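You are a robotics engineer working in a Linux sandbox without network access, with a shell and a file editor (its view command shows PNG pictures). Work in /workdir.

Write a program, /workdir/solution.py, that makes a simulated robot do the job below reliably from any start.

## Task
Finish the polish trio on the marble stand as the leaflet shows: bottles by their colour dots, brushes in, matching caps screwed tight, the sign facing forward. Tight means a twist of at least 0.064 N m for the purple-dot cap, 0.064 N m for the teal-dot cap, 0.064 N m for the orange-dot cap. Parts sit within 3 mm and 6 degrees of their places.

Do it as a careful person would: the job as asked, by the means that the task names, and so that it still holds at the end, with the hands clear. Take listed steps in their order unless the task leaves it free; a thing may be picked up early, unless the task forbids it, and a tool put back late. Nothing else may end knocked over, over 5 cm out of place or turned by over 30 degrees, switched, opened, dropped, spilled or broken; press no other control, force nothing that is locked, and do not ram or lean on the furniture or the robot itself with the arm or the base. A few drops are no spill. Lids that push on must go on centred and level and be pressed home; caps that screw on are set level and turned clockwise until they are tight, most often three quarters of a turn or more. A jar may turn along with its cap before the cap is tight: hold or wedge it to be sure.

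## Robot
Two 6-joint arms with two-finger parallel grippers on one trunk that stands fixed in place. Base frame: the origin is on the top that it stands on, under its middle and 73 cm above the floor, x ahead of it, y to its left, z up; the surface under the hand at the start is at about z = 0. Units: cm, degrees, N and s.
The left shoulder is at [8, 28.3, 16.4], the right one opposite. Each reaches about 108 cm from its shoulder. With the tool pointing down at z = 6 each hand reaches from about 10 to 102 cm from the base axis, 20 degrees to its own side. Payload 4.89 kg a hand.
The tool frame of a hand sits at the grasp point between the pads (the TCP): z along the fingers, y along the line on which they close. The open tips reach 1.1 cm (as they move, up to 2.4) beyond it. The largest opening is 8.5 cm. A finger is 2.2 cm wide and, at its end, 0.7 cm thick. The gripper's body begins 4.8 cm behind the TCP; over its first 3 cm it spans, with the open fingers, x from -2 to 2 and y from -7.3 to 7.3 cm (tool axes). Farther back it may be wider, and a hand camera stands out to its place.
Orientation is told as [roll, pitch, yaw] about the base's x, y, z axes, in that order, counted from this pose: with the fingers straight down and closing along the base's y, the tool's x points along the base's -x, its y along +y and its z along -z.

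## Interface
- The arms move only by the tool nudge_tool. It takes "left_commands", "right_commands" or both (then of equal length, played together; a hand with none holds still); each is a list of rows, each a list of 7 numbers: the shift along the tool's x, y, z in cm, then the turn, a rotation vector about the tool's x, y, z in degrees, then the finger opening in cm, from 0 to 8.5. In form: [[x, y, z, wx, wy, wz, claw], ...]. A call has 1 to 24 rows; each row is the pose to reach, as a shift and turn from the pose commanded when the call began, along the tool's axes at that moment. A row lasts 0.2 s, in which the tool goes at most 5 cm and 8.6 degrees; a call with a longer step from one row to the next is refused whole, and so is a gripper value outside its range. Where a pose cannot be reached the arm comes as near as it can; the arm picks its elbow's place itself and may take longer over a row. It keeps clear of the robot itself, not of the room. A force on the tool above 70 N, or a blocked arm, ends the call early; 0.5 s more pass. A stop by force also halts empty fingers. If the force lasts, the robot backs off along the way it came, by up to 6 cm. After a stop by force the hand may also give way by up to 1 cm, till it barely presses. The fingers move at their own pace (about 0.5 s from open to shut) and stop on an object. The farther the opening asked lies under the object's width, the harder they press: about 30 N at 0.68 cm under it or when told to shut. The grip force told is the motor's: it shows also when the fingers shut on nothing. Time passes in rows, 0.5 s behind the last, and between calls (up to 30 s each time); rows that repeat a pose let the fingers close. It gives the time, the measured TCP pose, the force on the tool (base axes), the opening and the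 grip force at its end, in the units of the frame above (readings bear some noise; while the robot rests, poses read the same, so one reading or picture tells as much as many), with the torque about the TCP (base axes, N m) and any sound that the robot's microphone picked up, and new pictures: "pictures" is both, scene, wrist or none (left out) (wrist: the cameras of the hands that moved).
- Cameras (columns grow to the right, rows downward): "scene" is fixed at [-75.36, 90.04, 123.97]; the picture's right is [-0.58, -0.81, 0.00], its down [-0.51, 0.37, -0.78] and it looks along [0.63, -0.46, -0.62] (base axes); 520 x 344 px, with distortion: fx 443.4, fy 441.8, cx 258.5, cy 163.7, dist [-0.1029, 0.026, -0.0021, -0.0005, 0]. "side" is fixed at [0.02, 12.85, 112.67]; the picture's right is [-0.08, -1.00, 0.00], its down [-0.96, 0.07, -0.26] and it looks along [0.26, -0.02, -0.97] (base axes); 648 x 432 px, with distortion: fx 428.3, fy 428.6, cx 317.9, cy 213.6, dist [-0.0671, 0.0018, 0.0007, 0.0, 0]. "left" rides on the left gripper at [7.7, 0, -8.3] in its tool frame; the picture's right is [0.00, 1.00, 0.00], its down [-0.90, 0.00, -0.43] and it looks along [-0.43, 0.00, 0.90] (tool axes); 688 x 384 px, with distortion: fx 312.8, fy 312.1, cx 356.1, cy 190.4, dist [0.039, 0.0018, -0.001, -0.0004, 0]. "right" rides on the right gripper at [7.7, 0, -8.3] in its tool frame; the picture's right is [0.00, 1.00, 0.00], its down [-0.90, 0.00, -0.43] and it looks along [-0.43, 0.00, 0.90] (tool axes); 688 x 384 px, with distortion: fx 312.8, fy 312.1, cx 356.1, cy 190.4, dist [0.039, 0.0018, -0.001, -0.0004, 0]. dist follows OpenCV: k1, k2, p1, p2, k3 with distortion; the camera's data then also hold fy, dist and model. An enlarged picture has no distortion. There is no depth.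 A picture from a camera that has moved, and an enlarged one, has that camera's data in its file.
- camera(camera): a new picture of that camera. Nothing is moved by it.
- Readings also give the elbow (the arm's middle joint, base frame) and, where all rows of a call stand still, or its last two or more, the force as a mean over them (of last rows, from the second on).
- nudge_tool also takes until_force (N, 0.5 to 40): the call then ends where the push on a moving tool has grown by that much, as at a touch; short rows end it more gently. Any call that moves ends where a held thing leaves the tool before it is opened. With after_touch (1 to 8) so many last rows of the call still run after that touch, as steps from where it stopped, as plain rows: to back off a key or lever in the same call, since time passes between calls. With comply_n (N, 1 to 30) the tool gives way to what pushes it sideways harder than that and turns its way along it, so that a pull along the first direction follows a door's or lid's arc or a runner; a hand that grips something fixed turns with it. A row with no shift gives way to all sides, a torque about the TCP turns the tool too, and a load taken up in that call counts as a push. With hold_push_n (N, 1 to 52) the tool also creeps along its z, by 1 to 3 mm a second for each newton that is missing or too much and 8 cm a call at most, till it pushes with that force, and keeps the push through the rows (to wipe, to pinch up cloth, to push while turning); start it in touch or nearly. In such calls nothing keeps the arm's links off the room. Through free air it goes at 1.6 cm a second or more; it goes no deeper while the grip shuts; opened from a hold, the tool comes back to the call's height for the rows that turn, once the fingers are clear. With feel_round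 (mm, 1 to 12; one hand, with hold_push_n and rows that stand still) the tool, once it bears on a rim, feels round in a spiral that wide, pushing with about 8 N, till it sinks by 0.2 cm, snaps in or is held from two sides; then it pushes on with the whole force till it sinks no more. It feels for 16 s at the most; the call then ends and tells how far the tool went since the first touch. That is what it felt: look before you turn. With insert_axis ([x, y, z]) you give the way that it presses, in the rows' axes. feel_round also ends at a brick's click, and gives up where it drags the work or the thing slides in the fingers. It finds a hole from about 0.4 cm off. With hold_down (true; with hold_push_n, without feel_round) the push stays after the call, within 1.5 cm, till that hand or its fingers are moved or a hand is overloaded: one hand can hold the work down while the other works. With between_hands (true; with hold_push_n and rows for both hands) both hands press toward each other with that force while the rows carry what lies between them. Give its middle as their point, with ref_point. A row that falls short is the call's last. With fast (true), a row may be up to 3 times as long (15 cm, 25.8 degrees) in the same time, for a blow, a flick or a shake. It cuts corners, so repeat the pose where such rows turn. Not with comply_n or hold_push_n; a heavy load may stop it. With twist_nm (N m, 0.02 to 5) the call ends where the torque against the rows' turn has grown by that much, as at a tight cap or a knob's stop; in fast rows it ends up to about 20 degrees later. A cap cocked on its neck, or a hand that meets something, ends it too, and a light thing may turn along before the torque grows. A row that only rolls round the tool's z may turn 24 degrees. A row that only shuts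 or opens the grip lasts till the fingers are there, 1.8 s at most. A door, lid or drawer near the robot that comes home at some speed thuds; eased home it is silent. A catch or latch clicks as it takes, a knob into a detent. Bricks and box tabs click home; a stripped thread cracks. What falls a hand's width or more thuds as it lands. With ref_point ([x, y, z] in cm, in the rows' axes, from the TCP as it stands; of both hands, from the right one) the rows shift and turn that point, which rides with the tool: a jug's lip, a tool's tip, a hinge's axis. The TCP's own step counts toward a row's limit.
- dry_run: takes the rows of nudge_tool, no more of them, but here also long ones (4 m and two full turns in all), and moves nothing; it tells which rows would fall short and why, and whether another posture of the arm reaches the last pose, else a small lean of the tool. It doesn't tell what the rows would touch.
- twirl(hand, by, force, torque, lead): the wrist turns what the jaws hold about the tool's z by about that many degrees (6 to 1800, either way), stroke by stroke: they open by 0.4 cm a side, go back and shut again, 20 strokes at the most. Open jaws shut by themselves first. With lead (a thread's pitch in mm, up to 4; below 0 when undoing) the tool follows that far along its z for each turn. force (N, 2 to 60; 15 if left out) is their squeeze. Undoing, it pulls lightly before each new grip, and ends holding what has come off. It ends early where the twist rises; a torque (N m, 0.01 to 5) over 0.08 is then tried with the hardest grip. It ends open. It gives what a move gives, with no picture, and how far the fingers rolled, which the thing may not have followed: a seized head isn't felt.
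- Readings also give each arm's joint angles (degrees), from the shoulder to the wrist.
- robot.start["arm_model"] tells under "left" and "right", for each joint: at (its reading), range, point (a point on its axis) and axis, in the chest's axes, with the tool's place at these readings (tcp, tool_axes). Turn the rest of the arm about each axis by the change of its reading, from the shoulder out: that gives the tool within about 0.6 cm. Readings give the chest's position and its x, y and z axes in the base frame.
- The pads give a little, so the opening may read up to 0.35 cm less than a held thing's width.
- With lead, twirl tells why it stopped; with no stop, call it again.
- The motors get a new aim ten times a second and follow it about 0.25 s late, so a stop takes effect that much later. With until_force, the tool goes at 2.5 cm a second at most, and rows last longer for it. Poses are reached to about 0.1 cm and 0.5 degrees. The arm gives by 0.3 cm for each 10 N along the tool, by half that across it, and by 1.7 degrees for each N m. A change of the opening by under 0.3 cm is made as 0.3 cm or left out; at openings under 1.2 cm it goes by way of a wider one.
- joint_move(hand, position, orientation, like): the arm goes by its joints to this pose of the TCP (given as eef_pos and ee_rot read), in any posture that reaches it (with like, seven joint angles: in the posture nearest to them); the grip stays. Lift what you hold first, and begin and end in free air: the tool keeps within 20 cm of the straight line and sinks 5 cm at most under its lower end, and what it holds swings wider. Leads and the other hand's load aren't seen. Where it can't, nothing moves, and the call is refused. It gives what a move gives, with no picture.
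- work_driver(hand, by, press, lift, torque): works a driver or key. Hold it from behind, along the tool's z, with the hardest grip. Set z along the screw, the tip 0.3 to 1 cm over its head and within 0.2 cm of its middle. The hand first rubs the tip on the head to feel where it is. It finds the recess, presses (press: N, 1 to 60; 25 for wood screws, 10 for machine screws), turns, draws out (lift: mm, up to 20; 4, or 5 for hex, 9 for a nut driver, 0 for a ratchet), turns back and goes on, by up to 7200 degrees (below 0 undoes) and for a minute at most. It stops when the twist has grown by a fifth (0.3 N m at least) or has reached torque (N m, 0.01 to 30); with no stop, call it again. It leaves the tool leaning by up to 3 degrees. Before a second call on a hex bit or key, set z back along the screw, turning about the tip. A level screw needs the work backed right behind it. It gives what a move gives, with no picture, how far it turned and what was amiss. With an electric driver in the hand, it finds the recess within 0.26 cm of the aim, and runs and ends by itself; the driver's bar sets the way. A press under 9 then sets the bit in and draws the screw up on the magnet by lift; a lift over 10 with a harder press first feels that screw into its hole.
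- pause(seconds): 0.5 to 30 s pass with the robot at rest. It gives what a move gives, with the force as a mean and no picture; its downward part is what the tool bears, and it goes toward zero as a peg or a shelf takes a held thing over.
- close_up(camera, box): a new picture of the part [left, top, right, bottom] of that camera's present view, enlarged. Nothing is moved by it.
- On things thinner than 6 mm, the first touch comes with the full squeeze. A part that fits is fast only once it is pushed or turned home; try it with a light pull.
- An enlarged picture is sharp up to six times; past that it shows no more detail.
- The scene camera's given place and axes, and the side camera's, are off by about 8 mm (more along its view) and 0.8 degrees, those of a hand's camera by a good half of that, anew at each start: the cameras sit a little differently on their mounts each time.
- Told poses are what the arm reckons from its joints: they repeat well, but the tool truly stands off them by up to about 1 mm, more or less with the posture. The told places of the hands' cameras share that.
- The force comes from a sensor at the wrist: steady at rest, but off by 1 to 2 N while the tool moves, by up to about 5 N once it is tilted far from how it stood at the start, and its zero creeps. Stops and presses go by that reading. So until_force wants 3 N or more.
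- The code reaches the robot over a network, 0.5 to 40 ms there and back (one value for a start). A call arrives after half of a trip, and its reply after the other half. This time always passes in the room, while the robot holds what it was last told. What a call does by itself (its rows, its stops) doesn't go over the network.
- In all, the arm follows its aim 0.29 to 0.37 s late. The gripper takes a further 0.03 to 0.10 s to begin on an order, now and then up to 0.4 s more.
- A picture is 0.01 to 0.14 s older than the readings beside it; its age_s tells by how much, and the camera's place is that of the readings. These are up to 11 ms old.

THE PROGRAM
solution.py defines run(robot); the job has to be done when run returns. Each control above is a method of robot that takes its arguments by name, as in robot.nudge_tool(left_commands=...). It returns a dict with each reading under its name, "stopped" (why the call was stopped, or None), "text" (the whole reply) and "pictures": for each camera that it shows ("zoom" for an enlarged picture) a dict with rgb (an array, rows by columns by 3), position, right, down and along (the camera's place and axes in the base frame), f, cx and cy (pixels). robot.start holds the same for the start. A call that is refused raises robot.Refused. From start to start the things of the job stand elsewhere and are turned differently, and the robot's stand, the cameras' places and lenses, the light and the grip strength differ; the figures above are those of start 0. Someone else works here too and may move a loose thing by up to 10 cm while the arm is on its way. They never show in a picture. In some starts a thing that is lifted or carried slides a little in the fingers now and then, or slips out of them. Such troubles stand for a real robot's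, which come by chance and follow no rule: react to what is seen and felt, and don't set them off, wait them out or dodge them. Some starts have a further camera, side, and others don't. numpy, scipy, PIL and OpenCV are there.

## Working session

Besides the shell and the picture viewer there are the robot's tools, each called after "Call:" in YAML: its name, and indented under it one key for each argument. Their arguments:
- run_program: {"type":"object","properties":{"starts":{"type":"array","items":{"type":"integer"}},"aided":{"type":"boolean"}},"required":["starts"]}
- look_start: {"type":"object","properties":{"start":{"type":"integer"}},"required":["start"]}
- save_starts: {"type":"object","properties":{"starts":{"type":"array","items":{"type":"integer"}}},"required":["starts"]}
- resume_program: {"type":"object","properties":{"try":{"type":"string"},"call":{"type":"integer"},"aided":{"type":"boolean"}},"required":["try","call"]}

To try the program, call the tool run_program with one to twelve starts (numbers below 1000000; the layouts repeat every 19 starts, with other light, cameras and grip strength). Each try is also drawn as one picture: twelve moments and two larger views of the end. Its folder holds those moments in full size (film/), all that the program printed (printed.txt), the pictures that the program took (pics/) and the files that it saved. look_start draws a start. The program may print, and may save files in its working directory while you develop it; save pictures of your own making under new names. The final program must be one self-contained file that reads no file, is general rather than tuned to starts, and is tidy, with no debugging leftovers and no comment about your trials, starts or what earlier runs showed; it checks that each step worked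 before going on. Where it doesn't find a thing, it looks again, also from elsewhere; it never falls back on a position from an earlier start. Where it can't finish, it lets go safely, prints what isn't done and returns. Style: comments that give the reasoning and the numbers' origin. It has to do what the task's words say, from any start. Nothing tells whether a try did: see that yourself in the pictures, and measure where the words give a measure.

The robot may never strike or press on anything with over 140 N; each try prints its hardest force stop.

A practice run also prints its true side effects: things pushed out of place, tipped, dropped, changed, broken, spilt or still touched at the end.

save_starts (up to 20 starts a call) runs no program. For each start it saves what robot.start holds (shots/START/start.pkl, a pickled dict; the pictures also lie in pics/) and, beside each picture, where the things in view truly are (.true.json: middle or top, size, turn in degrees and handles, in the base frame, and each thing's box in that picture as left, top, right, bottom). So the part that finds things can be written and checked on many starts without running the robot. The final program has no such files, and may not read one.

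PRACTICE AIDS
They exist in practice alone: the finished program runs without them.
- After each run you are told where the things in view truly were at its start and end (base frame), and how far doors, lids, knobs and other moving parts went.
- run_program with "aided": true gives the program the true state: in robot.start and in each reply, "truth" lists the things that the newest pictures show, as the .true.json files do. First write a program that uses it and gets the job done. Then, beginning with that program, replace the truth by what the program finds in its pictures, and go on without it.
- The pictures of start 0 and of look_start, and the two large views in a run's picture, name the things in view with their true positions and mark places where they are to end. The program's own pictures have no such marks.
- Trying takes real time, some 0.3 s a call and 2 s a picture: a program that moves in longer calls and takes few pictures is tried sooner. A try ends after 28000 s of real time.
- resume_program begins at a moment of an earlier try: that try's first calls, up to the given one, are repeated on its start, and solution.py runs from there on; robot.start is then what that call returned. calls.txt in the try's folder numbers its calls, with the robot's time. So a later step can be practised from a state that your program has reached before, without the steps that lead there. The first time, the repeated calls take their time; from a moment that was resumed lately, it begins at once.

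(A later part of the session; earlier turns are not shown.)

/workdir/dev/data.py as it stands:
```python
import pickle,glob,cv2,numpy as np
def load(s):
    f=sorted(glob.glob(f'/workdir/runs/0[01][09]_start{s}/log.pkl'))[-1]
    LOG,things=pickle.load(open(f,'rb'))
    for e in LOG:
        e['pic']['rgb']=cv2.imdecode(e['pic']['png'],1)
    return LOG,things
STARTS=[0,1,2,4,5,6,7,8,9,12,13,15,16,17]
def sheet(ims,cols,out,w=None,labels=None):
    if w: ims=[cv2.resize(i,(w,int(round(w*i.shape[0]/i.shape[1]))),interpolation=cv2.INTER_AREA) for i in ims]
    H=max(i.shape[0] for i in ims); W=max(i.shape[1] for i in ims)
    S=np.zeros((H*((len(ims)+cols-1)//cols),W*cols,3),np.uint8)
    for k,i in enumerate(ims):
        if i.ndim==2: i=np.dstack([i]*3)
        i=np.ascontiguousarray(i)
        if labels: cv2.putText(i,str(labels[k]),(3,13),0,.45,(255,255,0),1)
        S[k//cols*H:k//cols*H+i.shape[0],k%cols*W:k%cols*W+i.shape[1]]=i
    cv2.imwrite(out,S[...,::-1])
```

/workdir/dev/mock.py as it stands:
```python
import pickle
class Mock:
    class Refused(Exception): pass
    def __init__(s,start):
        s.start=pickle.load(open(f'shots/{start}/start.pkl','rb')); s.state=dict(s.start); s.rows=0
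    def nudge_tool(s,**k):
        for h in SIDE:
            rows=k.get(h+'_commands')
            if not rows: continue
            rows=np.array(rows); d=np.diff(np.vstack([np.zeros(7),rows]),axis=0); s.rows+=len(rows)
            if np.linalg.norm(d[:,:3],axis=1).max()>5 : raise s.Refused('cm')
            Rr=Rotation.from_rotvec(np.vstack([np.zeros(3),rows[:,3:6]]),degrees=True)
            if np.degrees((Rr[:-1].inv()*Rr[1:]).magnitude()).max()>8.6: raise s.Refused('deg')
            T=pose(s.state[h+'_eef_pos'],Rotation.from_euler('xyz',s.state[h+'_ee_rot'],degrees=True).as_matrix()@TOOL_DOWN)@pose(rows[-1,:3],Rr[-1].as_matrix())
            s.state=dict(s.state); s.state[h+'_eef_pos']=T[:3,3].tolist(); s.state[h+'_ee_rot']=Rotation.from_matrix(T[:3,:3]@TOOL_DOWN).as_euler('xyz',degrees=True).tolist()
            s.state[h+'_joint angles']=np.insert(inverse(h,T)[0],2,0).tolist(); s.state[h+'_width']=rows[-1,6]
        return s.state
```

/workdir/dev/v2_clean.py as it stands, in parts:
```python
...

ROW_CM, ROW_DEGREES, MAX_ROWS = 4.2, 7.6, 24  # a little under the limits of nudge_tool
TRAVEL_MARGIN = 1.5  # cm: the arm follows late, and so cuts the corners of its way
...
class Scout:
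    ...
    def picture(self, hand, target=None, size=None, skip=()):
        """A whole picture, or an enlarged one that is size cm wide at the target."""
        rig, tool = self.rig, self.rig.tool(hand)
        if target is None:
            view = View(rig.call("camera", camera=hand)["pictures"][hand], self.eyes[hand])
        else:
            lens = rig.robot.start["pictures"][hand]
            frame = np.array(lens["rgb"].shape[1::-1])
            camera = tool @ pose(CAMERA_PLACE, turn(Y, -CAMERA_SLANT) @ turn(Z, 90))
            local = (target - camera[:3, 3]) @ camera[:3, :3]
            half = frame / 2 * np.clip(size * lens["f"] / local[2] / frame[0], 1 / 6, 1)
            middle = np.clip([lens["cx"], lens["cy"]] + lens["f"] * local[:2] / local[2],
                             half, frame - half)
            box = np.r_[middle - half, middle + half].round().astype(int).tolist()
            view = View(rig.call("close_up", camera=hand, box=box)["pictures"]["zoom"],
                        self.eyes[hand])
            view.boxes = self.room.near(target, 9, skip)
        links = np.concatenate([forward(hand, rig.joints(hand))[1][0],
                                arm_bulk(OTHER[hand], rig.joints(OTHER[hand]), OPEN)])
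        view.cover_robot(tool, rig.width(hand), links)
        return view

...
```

View /workdir/runs/032_start1035/film.png

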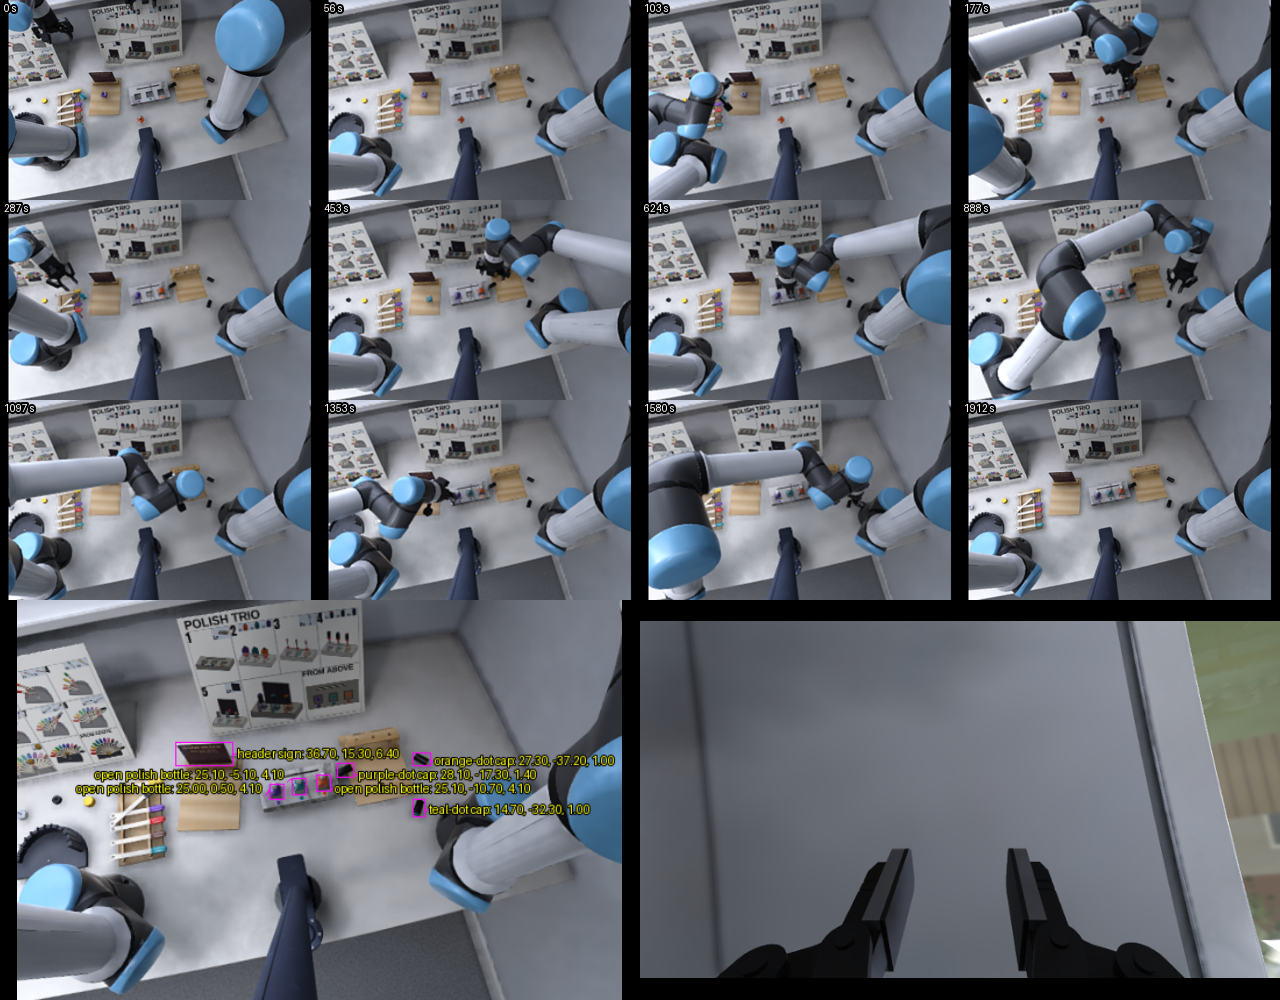

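```bash
cd /workdir; cat dev/build.sh; cat dev/plan_test.py; cat dev/resume1010.py; ls dev; cat dev/debug*.py 2>/dev/null | head -150
```

```text
#!/bin/bash
# build.sh [debug|study]
cd /workdir/dev
cat src/*.py > ../solution.py
[ "$1" = study ] && echo "STUDY = 1" >> ../solution.py
[ -n "$1" ] && cat debug.py >> ../solution.py
python3 -c "exec(open('/workdir/solution.py').read())" && wc -l ../solution.py
exec(open('/workdir/dev/lib.py').read())
import re
exec(open('/workdir/dev/mock.py').read())
def setup(run):
    L=log(run); J=Job(Mock(0)); R=[e for e in L if e['tag']=='room'][0]
    J.room.boxes.clear(); J.room.clutter=R['clutter'].astype('f4'); sc=J.scout
    for k,b in R['boxes'].items():
        m=re.match(r'(purple|teal|orange)? ?(bottle|cap|brush|sign)\d+',k)
        if m:
            kind=KINDS[m[2]]; p=Part(kind,m[1],b[0]@pose(-Z*kind.half[2])); p.hand='left'; sc.note(p)
        else: J.room.boxes[k]=b
    if 'rack' in J.room.boxes:
        del J.room.boxes['rack']; b=J.room.boxes['rack board'][0]@pose(-Z*.3)
        J.room.boxes.update({n:(b@pose(m),np.array(h)) for n,(m,h) in RACK.items()})
    st=J.room.boxes['stand'][0]@pose(-Z*1.4); sc.stands=dict(left=st,right=st); sc.dots=list(COLOURS)
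    free=[c for c in COLOURS if c not in [p.colour for p in sc.known(CAP)]]
    for p in sc.known(CAP): p.colour=p.colour or free.pop()
    return J
def solve(J,kinds=(BOTTLE,CAP),verbose=True):
    out=[]
    for kind in kinds:
        for _ in range(10):
            if not J.empty(kind): break
            t=time.time()
            try: part,pocket,aim,plan=J.choose(kind)
            except Setback as e: out.append('!!'+str(e)); break
            out.append(f"{part.kind.name[:3]}{(part.colour or ' ')[0]}:{aim[:4]}{plan.hand[0]} {lean(part.at@plan.grasp):.0f}/{lean(plan.target@plan.grasp):.0f} o{plan.opening-(plan.width or 0):.1f}"+(f" side{np.linalg.norm(plan.sidestep):.1f}" if plan.sidestep.any() else '')+f" {time.time()-t:.0f}s")
            part.at=plan.target; part.hand=plan.hand
            if kind is CAP and aim=="seat": part.tight=True; part.at=shifted(part.at,-.3*Z)
            J.scout.note(part)
        else: out.append('!!loop')
    return out
if __name__=='__main__':
    for run in sys.argv[1:]:
        print(run,' | '.join(solve(setup(run))),flush=True)
# ---- resume: the fixtures are known, bottles and brushes are seated
_explore = Job.explore
def _first(self):
    if self.scout.rack is None:
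        self.scout.rack = pose([34, -26.5, 0], turn(Z, -4.5)); self.scout.holder = pose([36.25, 15.5, 0])
        self.room.boxes['unseen'] = (pose([54, 0, 0]), np.array([30, 150, 14]))
        views = self.scout.survey(jitter=0)
        self.scout.find_stand(views); self.scout.find_fixtures(views)
        self.scout.note(Part(SIGN, None, sign_homes(self.scout.holder)[0]))
        for pocket in POCKETS:
            self.scout.note(Part(BOTTLE, self.scout.dots[pocket + 1], self.seat(BOTTLE, pocket)))
            self.scout.note(Part(BRUSH, None, self.seat(BRUSH, pocket)))
    _explore(self)
Job.explore = _first
_rise = Rig.rise
def _rise2(self):
    self.asked = {h: self.width(h) for h in SIDE}
    _rise(self)
Rig.rise = _rise2
_run2 = run
def run(robot):
    robot.start['pictures'] = {h: robot.camera(camera=h)['pictures'][h] for h in SIDE}
    _run2(robot)
a.png
b.png
base.py
bfit.pkl
build.sh
cal0.py
collect.py
data.py
debug.py
dragtest.py
exp_head.py
fault.py
kin0.py
lib.py
m0.png
m1.png
m2.png
mc.py
mm.py
mock.py
mont.py
plan_test.py
post.py
resume1010.py
shape.py
shape2.py
show.sh
src
src_v1
src_v1clean
src_v2
sub.py
sum.py
summ.py
t.py
t2.py
v1_clean.py
v2_clean.py


# ======================= DEV ONLY =======================
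import pickle as _pk, time as _tm, traceback as _tb
np.set_printoptions(precision=2, suppress=True, linewidth=200)
import builtins as _bi
def print(*a):
    with open('log.txt', 'a') as f: _bi.print(*a, file=f)
    if str(a[0]).startswith(('Not done', 'The polish', 'Traceback')): _bi.print(*a)
class _Proxy:
    def __init__(self, robot):
        self._r = robot; self.start = robot.start; self.Refused = robot.Refused
        self.truth = {}; self.n = 0; self.t = 0; self.last_truth = []; self.LOG = []
    def __getattr__(self, name):
        f = getattr(self._r, name)
        def call(**kw):
            r = f(**kw); self.n += 1
            self.t = r.get('time_s', self.t)
            if r.get('truth') is not None and r.get('pictures'): self.last_truth = r['truth']
            if r.get('stopped') and 'changed by as much' not in r['stopped'] and name != 'twirl': print(f'   [{self.n}] {name} stopped: {r["stopped"]}')
            if name == 'twirl' or 'feel_round' in kw:
                print(f'   [{self.n}] {name}:', ' | '.join(l for l in r['text'].split('\n') if not any(k in l for k in ('joint', 'elbow', 'chest', 'eef', 'ee_rot', 'force:', 'torque:', 'truth', 'head pan', 'commanded pose', 'time_s', 'right_width', 'left_width')))[:600])
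            for l in r['text'].split('\n'):
                if 'sound' in l.lower() or 'microphone' in l.lower(): print(f'   [{self.n}] SOUND', l[:200])
                if 'leant' in l or 'out of reach' in l or 'left the' in l: print(f'   [{self.n}] NOTE', l[:200])
            return r
        return call
_P = None
_NAMES = {'bottle': 'polish bottle', 'cap': 'dot cap', 'brush': 'brush', 'sign': 'header sign'}
def _true(kind, near):
    c = [t for t in _P.last_truth if _NAMES[kind.name] in t['name'] and 'rack' not in t['name']]
    if not c: return None
    return min(c, key=lambda t: np.linalg.norm(np.array(t['centre']) - near))
def _ts(t, mid):
    return '' if t is None else f"TRUE {t['name']} d={np.array(t['centre']) - mid} yaw {t['yaw']} tilt {t.get('tilt')}"
def _wrap(cls, name, after=None, before=None):
    f = getattr(cls, name)
    def g(self, *a, **k):
        if before: before(self, *a, **k)
        t0 = _tm.process_time()
        r = f(self, *a, **k)
        if after: after(self, r, _tm.process_time() - t0, *a, **k)
        return r
    setattr(cls, name, g)
def _say(*a): print(f'[{_P.n} {_P.t:.0f}s]', *a)
def _pack(v):
    return dict(png=cv2.imencode('.png', v.rgb)[1], open=cv2.imencode('.png', v.open)[1], told=v.told, focal=v.focal, centre=v.centre, boxes=v.boxes, error=v.eye.error, white=v.eye.white)
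_lastfit = {}
def _fit_before(self, views, floor): _lastfit['guess'] = self.at
def _fit_after(self, r, dt, views, floor):
    t = _true(self.kind, self.middle)
    _say(f'   fit {self} n={len(views)} q={r:.2f} mid={self.middle} tilt={tilt(self.at):.0f} yaw={heading(self.at[:3,0]):.1f} {dt:.1f}s', _ts(t, self.middle))
    _P.LOG.append(dict(tag='fit', n=_P.n, kind=self.kind.name, colour=self.colour, guess=_lastfit['guess'], floor=floor, at=self.at, q=r, true=t, views=[_pack(v) for v in views]))
_wrap(Part, 'fit', _fit_after, _fit_before)
def _stays_after(self, r, dt, view):
    seen = refine([view], self.pieces, self.at, FINE, np.vstack([view.camera[:3, :2], np.zeros((3, 2))]))
    _say(f'   stays {r} off={gap(seen, self.at)[0]:.2f} q={match([view], self.pieces, seen):.2f}', _ts(_true(self.kind, self.middle), self.middle))
    _P.LOG.append(dict(tag='stays', n=_P.n, kind=self.kind.name, colour=self.colour, at=self.at, r=r, views=[_pack(view)]))
_wrap(Part, 'stays', _stays_after)
_wrap(Scout, 'find_stand', lambda s, r, dt, v: _say('stand', s.dots, {h: (s.stands[h][:3, 3], round(heading(s.stands[h][:3, 0]), 2)) for h in s.stands}))
def _fs_before(s, h): _lastfit['stand'] = s.stands[h]; _lastfit['n'] = _P.n
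def _fs_after(s, r, dt, h):
    t = [t for t in _P.last_truth if 'marble' in t['name']]
    _say(f'   follow {h} calls={_P.n - _lastfit["n"]} moved={(s.stands[h] - _lastfit["stand"])[:2, 3]} yaw {heading(s.stands[h][:3, 0]):.2f}', t and f"TRUE d={np.array(t[0]['centre'][:2]) - s.stands[h][:2, 3]} yaw {t[0]['yaw']}")
_wrap(Scout, 'follow_stand', _fs_after, _fs_before)
_wrap(Scout, 'measure_turn', lambda s, r, dt, b: _say(f'   turn {b} yaw={heading(b.at[:3,0]):.1f}', _ts(_true(b.kind, b.middle), b.middle)))
_wrap(Handler, 'adjust', None, lambda s, p, t, m, d=0: _say(f'ADJUST {p} by {d:.1f}'))
_cal = calibrate
def calibrate(eye, sightings):
    r = _cal(eye, sightings)
    _say(f'   calibrate n={len(sightings)} misfit={r[1]:.3f} stand={r[0][:3,3]} yaw={heading(r[0][:3,0]):.2f} e={eye.error[:3,3]}')
    _P.LOG.append(dict(tag='cal', n=_P.n, S=[(v.told, v.focal, v.centre, p) for v, p in sightings]))
    return r
_wrap(Scout, 'survey', lambda s, r, dt, **k: (_say('survey', len(r)), _P.LOG.append(dict(tag='survey', n=_P.n, views=[_pack(v) for v in r]))))
_wrap(Scout, 'search', lambda s, r, dt, kind, *a: _say('searched', kind.name, [str(p) for p in s.known(kind)]))
_wrap(Scout, 'map_clutter', lambda s, r, dt, v: _P.LOG.append(dict(tag='room', n=_P.n, clutter=s.room.clutter.astype('f2'), boxes={str(k) + ('' if isinstance(k, str) else str(id(k))): b for k, b in s.room.boxes.items()})))
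_wrap(Job, 'choose', lambda s, r, dt, *a: _say(f'choose {dt:.1f}s', r and (str(r[0]), r[1], r[2], r[3].hand)))
def _move_before(s, part, plan):
    _say(f'MOVE {part} -> {plan.goal.name} {plan.hand} score={plan.score:.2f} lean {lean(part.at @ plan.grasp):.0f}/{lean(plan.target @ plan.grasp):.0f} open {plan.opening:.1f} grasp {plan.grasp[:3,3]} target {plan.target[:3,3]}' + (f' side {plan.sidestep}' if plan.sidestep.any() else ''))
    _lastfit['held'] = (part, plan)
_wrap(Handler, 'move', None, _move_before)
_wrap(Handler, 'drag', None, lambda s, part, plan: _say(f'DRAG {part} {plan.hand} lean {lean(part.at @ plan.grasp):.0f} open {plan.opening:.1f} by {plan.sidestep}'))
def _inhand(rig, what):
    if 'held' not in _lastfit or not (len(rig.load[_lastfit['held'][1].hand]) or what == 'grip'): return
    part, plan = _lastfit['held']; h = plan.hand
    tool = rig.tool(h); at = tool @ np.linalg.inv(plan.grasp); mid = placed(at, Z[None] * part.kind.half)[0]
    r = _P.camera(camera=h); t = _true(part.kind, mid)
    d = None if t is None else (np.array(t['centre']) - mid) @ tool[:3, :3]
    _say(f'   inhand {what} w={rig.width(h)} f={rig.state[h + "_grasp_force"]} dtool={d} tilt exp {tilt(at):.0f}', _ts(t, mid))
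    P = dict(r['pictures'][h]); P['png'] = cv2.imencode('.png', P.pop('rgb'))[1]
    _P.LOG.append(dict(tag='inhand', n=_P.n, what=what, kind=part.kind.name, colour=part.colour, hand=h, tool=tool, grasp=plan.grasp, true=t, pic=P, width=rig.width(h), error=_J.scout.eyes[h].error, white=_J.scout.eyes[h].white))
if 'STUDY' in globals():
    _wrap(Handler, 'clasp', lambda s, r, dt, *a: _inhand(s.rig, 'grip'))
    _wrap(Handler, 'pick', lambda s, r, dt, *a: _inhand(s.rig, 'lifted'))
    _wrap(Rig, 'travel', lambda s, r, dt, h, g: len(s.load[h]) and _inhand(s, 'hover'))
    _wrap(Handler, 'lower', lambda s, r, dt, *a: (_inhand(s.rig, 'down'), _lastfit.pop('held', 0)))
_wrap(Handler, 'lower', lambda s, r, dt, part, plan: _say(f'   lowered short={r:.2f} force={s.rig.state[plan.hand + "_force"]}'))
_J = None
def _keep(s, r, dt, robot):
    global _J
    _J = s
_wrap(Job, '__init__', _keep)
_run = run
def run(robot):
    global _P
    _P = _Proxy(robot)
    try: _run(_P)
    except Exception: print(_tb.format_exc())
    finally:
        _say('END cpu', round(_tm.process_time()))
        _pk.dump(_P.LOG, open('log.pkl', 'wb'))
```

```bash
cd /workdir; ls runs/032_start1035/pics | wc -l; ls runs/032_start1035/pics | tail -20; sed -n 1,973p runs/032_start1035/calls.txt | awk '{print $1,$2,$4}' | tr '\n' ';' | sed 's/nudge_tool/n/g; s/close_up/Z/g; s/camera/C/g' | cut -c1-14000
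```

```text
722
976_zoom.json
976_zoom.png
979_zoom.json
979_zoom.png
981_zoom.json
981_zoom.png
983_zoom.json
983_zoom.png
988_zoom.json
988_zoom.png
990_zoom.json
990_zoom.png
992_zoom.json
992_zoom.png
994_zoom.json
994_zoom.png
997_zoom.json
997_zoom.png
999_zoom.json
999_zoom.png
1 1.2 n;2 2.2 n;3 5.8 n;4 9.4 n;5 13.1 n;6 13.1 C;7 15.1 n;8 15.2 C;9 18.4 n;10 18.4 C;11 20.2 n;12 20.2 C;13 25.4 n;14 29.7 n;15 29.7 C;16 32.6 n;17 32.6 C;18 35.8 n;19 35.8 C;20 37.5 n;21 37.5 C;22 40.3 n;23 40.4 Z;24 43.3 n;25 43.3 Z;26 46.3 n;27 46.3 Z;28 49.0 n;29 49.0 Z;30 51.1 n;31 51.2 Z;32 56.2 n;33 61.1 n;34 61.1 Z;35 64.8 n;36 64.8 Z;37 69.8 n;38 69.8 Z;39 73.1 n;40 73.1 Z;41 76.0 n;42 76.1 Z;43 81.7 n;44 85.7 n;45 85.7 Z;46 90.3 n;47 90.3 Z;48 93.3 n;49 93.3 Z;50 96.6 n;51 96.6 Z;52 99.5 n;53 99.5 Z;54 102.8 n;55 102.8 Z;56 105.8 n;57 105.8 Z;58 110.6 n;59 110.6 Z;60 114.2 n;61 114.2 Z;62 117.9 n;63 117.9 Z;64 121.9 n;65 121.9 Z;66 125.1 n;67 125.1 Z;68 128.2 n;69 128.2 Z;70 134.6 n;71 137.2 n;72 137.2 Z;73 140.8 n;74 140.8 Z;75 146.8 n;76 146.9 Z;77 150.1 n;78 150.1 Z;79 152.8 n;80 152.8 Z;81 155.5 n;82 155.6 Z;83 158.8 n;84 158.8 Z;85 162.0 n;86 162.1 Z;87 166.9 n;88 167.0 Z;89 172.0 n;90 172.0 Z;91 176.7 n;92 176.7 Z;93 178.9 n;94 181.3 n;95 181.3 Z;96 186.8 n;97 187.6 n;98 188.4 n;99 189.2 n;100 190.9 n;101 194.7 n;102 197.3 n;103 201.3 n;104 202.1 n;105 202.9 n;106 203.7 n;107 206.7 n;108 215.0 n;109 216.2 n;110 218.0 n;111 219.9 n;112 219.9 Z;113 222.9 n;114 223.0 Z;115 228.4 n;116 228.4 Z;117 233.2 n;118 233.2 Z;119 235.4 n;120 240.9 n;121 242.1 n;122 242.1 Z;123 247.6 n;124 248.4 n;125 249.2 n;126 250.0 n;127 251.2 n;128 255.3 n;129 258.4 n;130 262.4 n;131 268.3 n;132 269.5 n;133 271.3 n;134 272.8 n;135 272.8 Z;136 276.0 n;137 276.0 Z;138 279.3 n;139 279.3 Z;140 283.1 n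;141 287.3 n;142 287.4 Z;143 293.1 n;144 294.1 n;145 296.1 n;146 298.9 n;147 299.0 Z;148 302.0 n;149 302.0 Z;150 304.8 n;151 304.9 Z;152 308.7 n;153 313.6 n;154 313.6 Z;155 319.4 n;156 320.4 n;157 322.4 n;158 325.2 n;159 325.2 Z;160 328.3 n;161 328.3 Z;162 331.1 n;163 331.1 Z;164 335.3 n;165 340.2 n;166 340.2 Z;167 345.9 n;168 346.9 n;169 348.9 n;170 351.8 n;171 351.8 Z;172 355.0 n;173 355.0 Z;174 357.9 n;175 357.9 Z;176 361.7 n;177 367.4 n;178 367.4 Z;179 372.8 n;180 373.6 n;181 374.4 n;182 375.2 n;183 376.4 n;184 380.6 n;185 385.1 n;186 390.7 n;187 391.5 n;188 392.3 n;189 393.1 n;190 395.4 n;191 396.6 n;192 398.6 n;193 400.6 n;194 400.6 Z;195 403.9 n;196 403.9 Z;197 406.9 n;198 406.9 Z;199 413.1 n;200 413.1 C;201 415.5 n;202 415.6 C;203 418.8 n;204 418.8 C;205 420.9 n;206 420.9 C;207 426.2 n;208 429.8 n;209 429.8 C;210 432.1 n;211 432.1 C;212 435.5 n;213 435.6 C;214 437.4 n;215 437.4 C;216 440.1 n;217 440.1 Z;218 444.2 n;219 444.2 Z;220 447.5 n;221 447.5 Z;222 450.1 n;223 450.1 Z;224 453.4 n;225 453.4 Z;226 457.8 n;227 457.8 Z;228 464.0 n;229 469.8 n;230 471.2 n;231 471.2 Z;232 474.4 n;233 474.4 Z;234 476.7 n;235 476.7 Z;236 479.4 n;237 479.4 Z;238 482.6 n;239 482.6 Z;240 485.9 n;241 485.9 Z;242 490.7 n;243 490.7 Z;244 495.9 n;245 495.9 Z;246 500.6 n;247 500.6 Z;248 503.9 n;249 503.9 Z;250 505.9 n;251 505.9 Z;252 509.8 n;253 509.8 Z;254 513.1 n;255 513.1 Z;256 516.3 n;257 516.3 Z;258 518.7 n;259 518.7 Z;260 521.8 n;261 521.8 Z;262 525.0 n;263 525.0 Z;264 527.4 n;265 527.4 Z;266 530.6 n;267 530.7 Z;268 533.7 n;269 533.7 Z;270 536.8 n;271 536.9 Z;272 539.9 n;273 539.9 Z;274 543.1 n;275 543.1 Z;276 545.9 n;277 545.9 Z;278 549.1 n;279 549.1 Z;280 552.2 n;281 552.2 Z;282 555.6 n;283 555.6 Z;284 558.7 n;285 558.7 Z;286 561.9 n;287 561.9 Z;288 569.1 n;289 574.7 n;290 575.9 n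;291 575.9 Z;292 578.9 n;293 579.0 Z;294 584.2 n;295 584.2 Z;296 588.9 n;297 588.9 Z;298 591.5 n;299 595.7 n;300 595.8 Z;301 601.2 n;302 602.0 n;303 602.8 n;304 603.6 n;305 604.8 n;306 608.8 n;307 611.6 n;308 615.6 n;309 616.4 n;310 617.2 n;311 618.0 n;312 623.6 n;313 624.8 n;314 626.6 n;315 628.4 n;316 628.4 Z;317 631.7 n;318 631.7 Z;319 634.5 n;320 634.5 Z;321 648.7 n;322 651.5 n;323 656.3 n;324 656.3 Z;325 665.6 n;326 669.7 n;327 669.7 Z;328 675.1 n;329 675.9 n;330 676.7 n;331 677.9 n;332 681.7 n;333 684.8 n;334 687.0 n;335 687.8 n;336 688.6 n;337 689.4 n;338 694.8 n;339 700.1 n;340 702.2 n;341 703.4 n;342 705.2 n;343 707.5 n;344 707.5 Z;345 710.5 n;346 710.5 Z;347 715.8 n;348 715.8 Z;349 727.1 n;350 727.1 Z;351 736.2 n;352 738.4 n;353 738.5 Z;354 743.9 n;355 744.7 n;356 745.5 n;357 746.3 n;358 747.5 n;359 751.3 n;360 754.5 n;361 756.7 n;362 762.1 n;363 767.5 n;364 769.6 n;365 770.8 n;366 772.6 n;367 774.5 n;368 774.5 Z;369 777.7 n;370 777.7 Z;371 783.0 n;372 783.0 Z;373 793.8 n;374 793.8 Z;375 802.5 n;376 807.1 n;377 807.1 Z;378 812.6 n;379 813.4 n;380 814.2 n;381 815.0 n;382 816.4 n;383 820.2 n;384 822.4 n;385 824.6 n;386 825.4 n;387 826.2 n;388 827.0 n;389 832.4 n;390 837.8 n;391 840.1 n;392 841.3 n;393 843.3 n;394 845.2 n;395 845.2 Z;396 848.4 n;397 848.4 Z;398 851.3 n;399 851.3 Z;400 857.5 n;401 862.7 n;402 862.7 Z;403 867.6 n;404 868.4 n;405 869.2 n;406 870.0 n;407 871.0 n;408 872.8 n;409 875.0 n;410 875.0 Z;411 878.2 n;412 878.3 Z;413 880.9 n;414 880.9 Z;415 888.2 n;416 893.7 n;417 894.9 n;418 895.0 Z;419 899.8 n;420 900.6 n;421 901.4 n;422 902.2 n;423 903.2 n;424 905.0 n;425 907.2 n;426 907.2 Z;427 910.5 n;428 910.5 Z;429 913.1 n;430 913.1 Z;431 920.4 n;432 925.9 n;433 927.1 n;434 927.1 Z;435 932.0 n;436 932.8 n;437 933.5 n;438 934.3 n;439 935.3 n;440 937.1 n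;441 939.4 n;442 939.4 Z;443 942.6 n;444 942.6 Z;445 945.3 n;446 945.3 Z;447 952.5 n;448 958.0 n;449 959.2 n;450 959.2 Z;451 964.1 n;452 964.9 n;453 965.7 n;454 966.5 n;455 967.5 n;456 969.3 n;457 971.6 n;458 971.6 Z;459 974.9 n;460 974.9 Z;461 977.5 n;462 977.5 Z;463 983.7 n;464 985.5 n;465 985.5 C;466 987.9 n;467 987.9 C;468 991.0 n;469 991.0 C;470 992.9 n;471 992.9 C;472 997.4 n;473 1001.2 n;474 1001.2 C;475 1003.3 n;476 1003.3 C;477 1006.6 n;478 1006.7 C;479 1008.7 n;480 1008.7 C;481 1011.3 n;482 1011.3 Z;483 1015.0 n;484 1015.1 Z;485 1018.3 n;486 1018.3 Z;487 1020.9 n;488 1021.0 Z;489 1023.9 n;490 1024.0 Z;491 1028.1 n;492 1028.1 Z;493 1031.5 n;494 1031.5 Z;495 1034.8 n;496 1034.8 Z;497 1040.4 n;498 1041.8 n;499 1041.8 Z;500 1045.7 n;501 1045.7 Z;502 1049.0 n;503 1049.0 Z;504 1055.6 n;505 1056.4 n;506 1062.3 n;507 1063.9 n;508 1063.9 Z;509 1067.2 n;510 1067.2 Z;511 1069.4 n;512 1069.4 Z;513 1075.7 n;514 1075.7 Z;515 1078.9 n;516 1079.0 Z;517 1080.8 n;518 1080.8 Z;519 1083.0 n;520 1083.0 Z;521 1086.1 n;522 1086.1 Z;523 1091.3 n;524 1091.4 Z;525 1094.0 n;526 1094.0 Z;527 1097.2 n;528 1097.3 Z;529 1100.3 n;530 1100.3 Z;531 1102.8 n;532 1102.9 Z;533 1105.9 n;534 1105.9 Z;535 1109.1 n;536 1109.2 Z;537 1111.6 n;538 1111.6 Z;539 1114.8 n;540 1114.8 Z;541 1117.9 n;542 1117.9 Z;543 1119.9 n;544 1119.9 Z;545 1122.9 n;546 1123.0 Z;547 1126.2 n;548 1126.2 Z;549 1128.4 n;550 1128.4 Z;551 1131.6 n;552 1131.6 Z;553 1134.7 n;554 1134.7 Z;555 1142.8 n;556 1147.7 n;557 1147.7 Z;558 1152.6 n;559 1153.4 n;560 1154.2 n;561 1155.0 n;562 1156.0 n;563 1157.7 n;564 1160.0 n;565 1160.0 Z;566 1163.3 n;567 1163.3 Z;568 1165.9 n;569 1165.9 Z;570 1174.2 n;571 1179.7 n;572 1181.3 n;573 1181.3 Z;574 1186.2 n;575 1187.0 n;576 1187.8 n;577 1188.5 n;578 1189.5 n;579 1191.3 n;580 1193.6 n;581 1193.6 Z;582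 1196.8 n;583 1196.9 Z;584 1199.5 n;585 1199.5 Z;586 1207.2 n;587 1212.8 n;588 1214.5 n;589 1214.6 Z;590 1219.4 n;591 1220.2 n;592 1221.0 n;593 1221.8 n;594 1222.8 n;595 1224.6 n;596 1226.8 n;597 1226.9 Z;598 1230.1 n;599 1230.1 Z;600 1232.8 n;601 1232.8 Z;602 1238.9 n;603 1240.7 n;604 1240.7 C;605 1242.9 n;606 1242.9 C;607 1246.4 n;608 1246.4 C;609 1248.2 n;610 1248.3 C;611 1252.8 n;612 1256.6 n;613 1256.6 C;614 1259.2 n;615 1259.2 C;616 1262.7 n;617 1262.7 C;618 1264.3 n;619 1264.4 C;620 1266.9 n;621 1266.9 Z;622 1272.0 n;623 1272.0 Z;624 1275.3 n;625 1275.3 Z;626 1278.3 n;627 1278.3 Z;628 1284.5 n;629 1286.7 n;630 1286.7 Z;631 1290.7 n;632 1290.8 Z;633 1294.2 n;634 1294.2 Z;635 1297.9 n;636 1297.9 Z;637 1303.4 n;638 1303.4 Z;639 1307.1 n;640 1307.1 Z;641 1310.3 n;642 1310.4 Z;643 1317.0 n;644 1317.8 n;645 1323.6 n;646 1325.6 n;647 1325.6 Z;648 1328.8 n;649 1328.8 Z;650 1331.1 n;651 1331.1 Z;652 1337.2 n;653 1337.2 Z;654 1340.4 n;655 1340.4 Z;656 1342.2 n;657 1342.3 Z;658 1344.5 n;659 1344.5 Z;660 1347.5 n;661 1347.5 Z;662 1352.8 n;663 1352.8 Z;664 1355.4 n;665 1355.4 Z;666 1358.7 n;667 1358.7 Z;668 1361.7 n;669 1361.7 Z;670 1364.3 n;671 1364.3 Z;672 1367.3 n;673 1367.4 Z;674 1370.6 n;675 1370.6 Z;676 1373.0 n;677 1373.0 Z;678 1376.3 n;679 1376.3 Z;680 1379.3 n;681 1379.3 Z;682 1381.3 n;683 1381.3 Z;684 1384.4 n;685 1384.4 Z;686 1387.6 n;687 1387.6 Z;688 1389.8 n;689 1389.8 Z;690 1393.1 n;691 1393.1 Z;692 1396.1 n;693 1396.1 Z;694 1404.2 n;695 1409.1 n;696 1409.1 Z;697 1413.9 n;698 1414.7 n;699 1415.5 n;700 1416.3 n;701 1417.3 n;702 1419.1 n;703 1421.4 n;704 1421.4 Z;705 1424.6 n;706 1424.6 Z;707 1427.3 n;708 1427.3 Z;709 1435.4 n;710 1441.0 n;711 1442.7 n;712 1442.8 Z;713 1447.4 n;714 1448.2 n;715 1449.0 n;716 1449.8 n;717 1450.8 n;718 1452.6 n;719 1454.8 n;720 1454.9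 Z;721 1458.2 n;722 1458.3 Z;723 1460.9 n;724 1460.9 Z;725 1468.5 n;726 1474.1 n;727 1475.7 n;728 1475.7 Z;729 1480.5 n;730 1481.3 n;731 1482.1 n;732 1482.9 n;733 1483.9 n;734 1485.7 n;735 1488.0 n;736 1488.0 Z;737 1491.2 n;738 1491.2 Z;739 1493.9 n;740 1493.9 Z;741 1500.0 n;742 1501.8 n;743 1501.8 C;744 1503.9 n;745 1503.9 C;746 1507.4 n;747 1507.4 C;748 1509.2 n;749 1509.2 C;750 1514.6 n;751 1518.2 n;752 1518.2 C;753 1520.2 n;754 1520.2 C;755 1523.5 n;756 1523.5 C;757 1525.2 n;758 1525.2 C;759 1527.8 n;760 1527.8 Z;761 1531.5 n;762 1531.5 Z;763 1534.8 n;764 1534.8 Z;765 1537.4 n;766 1537.4 Z;767 1540.5 n;768 1540.5 Z;769 1544.6 n;770 1544.7 Z;771 1548.1 n;772 1548.1 Z;773 1551.3 n;774 1551.3 Z;775 1556.8 n;776 1558.2 n;777 1558.2 Z;778 1562.1 n;779 1562.1 Z;780 1565.3 n;781 1565.3 Z;782 1571.8 n;783 1572.6 n;784 1578.1 n;785 1579.5 n;786 1579.5 Z;787 1582.8 n;788 1582.8 Z;789 1585.4 n;790 1585.5 Z;791 1591.6 n;792 1591.6 Z;793 1594.8 n;794 1594.9 Z;795 1596.7 n;796 1596.7 Z;797 1599.0 n;798 1599.0 Z;799 1602.0 n;800 1602.0 Z;801 1607.3 n;802 1607.3 Z;803 1610.2 n;804 1610.2 Z;805 1613.4 n;806 1613.5 Z;807 1616.6 n;808 1616.6 Z;809 1619.2 n;810 1619.2 Z;811 1622.2 n;812 1622.2 Z;813 1625.5 n;814 1625.5 Z;815 1627.9 n;816 1627.9 Z;817 1631.1 n;818 1631.2 Z;819 1634.2 n;820 1634.2 Z;821 1636.2 n;822 1636.2 Z;823 1639.2 n;824 1639.2 Z;825 1642.5 n;826 1642.5 Z;827 1644.7 n;828 1644.7 Z;829 1647.9 n;830 1647.9 Z;831 1650.9 n;832 1651.0 Z;833 1659.2 n;834 1664.3 n;835 1664.3 Z;836 1669.2 n;837 1670.0 n;838 1670.8 n;839 1671.5 n;840 1672.5 n;841 1674.3 n;842 1676.6 n;843 1676.6 Z;844 1679.9 n;845 1679.9 Z;846 1682.5 n;847 1682.5 Z;848 1690.5 n;849 1695.9 n;850 1697.3 n;851 1697.3 Z;852 1702.2 n;853 1703.0 n;854 1703.8 n;855 1704.6 n;856 1705.6 n;857 1707.3 n;858 1709.6 n;859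 1709.6 Z;860 1712.9 n;861 1712.9 Z;862 1715.5 n;863 1715.5 Z;864 1723.5 n;865 1729.0 n;866 1730.2 n;867 1730.2 Z;868 1735.0 n;869 1735.8 n;870 1736.6 n;871 1737.4 n;872 1738.4 n;873 1740.2 n;874 1742.5 n;875 1742.5 Z;876 1745.7 n;877 1745.7 Z;878 1748.4 n;879 1748.4 Z;880 1754.5 n;881 1756.3 n;882 1756.3 C;883 1758.4 n;884 1758.4 C;885 1761.6 n;886 1761.6 C;887 1763.3 n;888 1763.3 C;889 1767.8 n;890 1771.7 n;891 1771.7 C;892 1773.5 n;893 1773.5 C;894 1776.8 n;895 1776.8 C;896 1778.5 n;897 1778.5 C;898 1781.2 n;899 1781.2 Z;900 1784.6 n;901 1784.7 Z;902 1787.9 n;903 1787.9 Z;904 1790.5 n;905 1790.5 Z;906 1793.6 n;907 1793.6 Z;908 1797.7 n;909 1797.7 Z;910 1801.2 n;911 1801.2 Z;912 1804.4 n;913 1804.4 Z;914 1809.9 n;915 1811.3 n;916 1811.3 Z;917 1815.2 n;918 1815.2 Z;919 1818.4 n;920 1818.5 Z;921 1825.0 n;922 1825.8 n;923 1831.7 n;924 1832.9 n;925 1832.9 Z;926 1836.1 n;927 1836.2 Z;928 1838.4 n;929 1838.4 Z;930 1844.6 n;931 1844.6 Z;932 1847.8 n;933 1847.8 Z;934 1849.7 n;935 1849.7 Z;936 1852.0 n;937 1852.0 Z;938 1855.0 n;939 1855.0 Z;940 1860.3 n;941 1860.3 Z;942 1863.0 n;943 1863.0 Z;944 1866.3 n;945 1866.3 Z;946 1869.5 n;947 1869.5 Z;948 1872.2 n;949 1872.2 Z;950 1875.2 n;951 1875.2 Z;952 1878.5 n;953 1878.5 Z;954 1881.0 n;955 1881.0 Z;956 1884.2 n;957 1884.2 Z;958 1887.3 n;959 1887.3 Z;960 1889.4 n;961 1889.4 Z;962 1892.4 n;963 1892.4 Z;964 1895.7 n;965 1895.7 Z;966 1897.9 n;967 1897.9 Z;968 1901.2 n;969 1901.2 Z;970 1904.2 n;971 1904.2 Z;972 1910.8 n;973 1912.2 n;
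```

```bash
cd /workdir; cat dev/lib.py; cat dev/mock.py; cat runs/032_start1035/pics/999_zoom.json; ls runs/032_start1035/pics | grep json | sort -n | tr '\n' ' ' | sed 's/_zoom.json//g' | cut -c1-3000
```

```text
import glob,sys,time
sys.path.insert(0,'/workdir/dev')
from data import *
for _f in sorted(glob.glob('/workdir/dev/src/*.py')): exec(compile(open(_f).read(),_f,'exec'))
np.set_printoptions(precision=2,suppress=True,linewidth=170)
def prep(s,verbose=False):
    L,T=load(s); eyes={h:Eye() for h in SIDE}; stands={}
    for e in L: e['v']=View(e['pic'],eyes[e['h']])
    for h in SIDE:
        eyes[h].balance([e['v'] for e in L if e['h']==h and e['tag']=='survey'])
        F=[(e['v'],find_dots(e['v'])) for e in L if e['h']==h and e['tag']=='cal']
        S=[(v,f[1]) for v,f in F if f]
        sv=[find_dots(e['v']) for e in L if e['h']==h and e['tag']=='survey']
        stands[h],m=calibrate(eyes[h],S)
        st=[t for t in T if 'marble' in t['name']][0]
        if verbose: print(s,h[0],''.join('x' if f else '.' for f in sv),len(S),len(F),'white',eyes[h].white,'misfit %.3f'%m,stands[h][:3,3]-(st['centre'][:2]+[0]),'%.2f'%heading(stands[h][:3,0]),eyes[h].error[:3,3],Rotation.from_matrix(eyes[h].error[:3,:3]).as_rotvec(degrees=True))
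    return L,T,eyes,stands
def mask_all(L):
    for e in L:
        st=e['state']; h=e['h']
        J={k:np.delete(st[k+'_joint angles'],2) for k in SIDE}
        tool=pose(st[h+'_eef_pos'],Rotation.from_euler('xyz',st[h+'_ee_rot'],degrees=True).as_matrix()@TOOL_DOWN)
        links=np.concatenate([forward(h,J[h])[1][0],arm_bulk(OTHER[h],J[OTHER[h]],OPEN)])
        e['tool']=tool; e['v'].cover_robot(tool,st[h+'_width'],links)
def draw(v,pieces,at,col=(0,255,0),im=None):
    im=v.rgb.copy() if im is None else im
    for p in pieces:
        f=outline(v,at,p,.12)
        if f:
            for q in f[1]: cv2.circle(im,(int(round(q[0])),int(round(q[1]))),1,col,-1)
    return im
def groups(L,kind):
    G={}
    for e in L:
        if e['tag'][0]==kind: G.setdefault(str(e['tag'][1]),(e['tag'][1],[]))[1].append(e['v'])
    return list(G.values())
def unpack(d):
    v=View.__new__(View); v.eye=Eye(); v.eye.error=d['error']; v.eye.white=d['white']
    v.rgb=cv2.imdecode(d['png'],1); v.open=cv2.imdecode(d['open'],0); v.layers={}
    v.told,v.focal,v.centre,v.boxes=d['told'],d['focal'],d['centre'],d['boxes']; return v
def log(run):
    return pickle.load(open(glob.glob(f'/workdir/runs/{run}*/log.pkl')[0] if '_start' not in run else f'/workdir/runs/{run}/log.pkl','rb'))
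KINDS={k.name:k for k in (BOTTLE,BRUSH,CAP,SIGN)}
import pickle
class Mock:
    class Refused(Exception): pass
    def __init__(s,start):
        s.start=pickle.load(open(f'shots/{start}/start.pkl','rb')); s.state=dict(s.start); s.rows=0
    def nudge_tool(s,**k):
        for h in SIDE:
            rows=k.get(h+'_commands')
            if not rows: continue
            rows=np.array(rows); d=np.diff(np.vstack([np.zeros(7),rows]),axis=0); s.rows+=len(rows)
            if np.linalg.norm(d[:,:3],axis=1).max()>5 : raise s.Refused('cm')
            Rr=Rotation.from_rotvec(np.vstack([np.zeros(3),rows[:,3:6]]),degrees=True)
            if np.degrees((Rr[:-1].inv()*Rr[1:]).magnitude()).max()>8.6: raise s.Refused('deg')
            T=pose(s.state[h+'_eef_pos'],Rotation.from_euler('xyz',s.state[h+'_ee_rot'],degrees=True).as_matrix()@TOOL_DOWN)@pose(rows[-1,:3],Rr[-1].as_matrix())
            s.state=dict(s.state); s.state[h+'_eef_pos']=T[:3,3].tolist(); s.state[h+'_ee_rot']=Rotation.from_matrix(T[:3,:3]@TOOL_DOWN).as_euler('xyz',degrees=True).tolist()
            s.state[h+'_joint angles']=np.insert(inverse(h,T)[0],2,0).tolist(); s.state[h+'_width']=rows[-1,6]
        return s.state
{"position": [22.69, 1.41, 26.17], "right": [-0.7081, 0.7062, 0.0007], "down": [0.4427, 0.4431, 0.7795], "along": [0.5501, 0.5523, -0.6264], "f": 705.5, "cx": 346.2, "cy": 267.9, "age_s": 0.02}000_left.json 000_right.json 000_scene.json 000_side.json 008_left.json 010_left.json 013_left.json 015_left.json 019_right.json 022_right.json 024_right.json 026_right.json 029 031 034 036 038 042 045 047 050 052 056 059 061 064 066 069 071 074 076 079 081 084 086 090 092 095 097 099 102 104 106 109 111 114 117 137 139 142 144 149 164 166 168 172 177 179 182 185 191 193 195 199 204 206 208 212 229 231 234 236_left.json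 238_left.json 240_left.json 242_left.json 246_right.json 248_right.json 250_right.json 252_right.json 254 256 258 260 263 265 269 271 273 276 278 280 282 284 286 288 291 293 295 297 299 301 303 305 307 310 312 314 316 318 320 322 324 326 329 333 335 337 339 343 360 362 364 368 372 390 392 394 396 399 415 417 419 422 425 444 446 448 451 459 461 463 468 476 478 480 484 493 495 497 501 509 511 513 517_left.json 519_left.json 521_left.json 523_left.json 526_right.json 528_right.json 530_right.json 532_right.json 534 536 538 540 542 544 546 548 552 554 556 561 563 565 567 569 571 573 575 577 579 582 584 586 588 590 592 594 596 598 600 602 604 606 608 611 620 622 624 628 636 638 640 644 653 655 657 660_left.json 662_left.json 664_left.json 666_left.json 669_right.json 671_right.json 673_right.json 675_right.json 677 679 681 683 687 689 691 693 695 697 699 704 706 708 710 712 714 716 718 721 723 725 727 729 731 733 735 737 739 741 743 745 747 749 751 754 762 765 767 771 779 781 783 787 795 797 799 803_left.json 805_left.json 807_left.json 809_left.json 812_right.json 814_right.json 816_right.json 818_right.json 820 822 824 826 828 830 832 834 837 839 841 847 849 851 853 855 857 859 861 863 865 867 869 871 873 875 877 879 881 883 885 887 889 891 893 897 905 907 909 913 921 923 925 929 937 939 941 945_left.json 947_left.json 949_left.json 951_left.json 954_right.json 956_right.json 958_right.json 960_right.json 962 964 966 968 970 972 974 976 979 981 983 988 990 992 994 997 999 1001 1003 1005 1007 1009 1011 1013 1015 1017 1019 1021 1023 1025 1027 1029 1031 1033 1035 
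```

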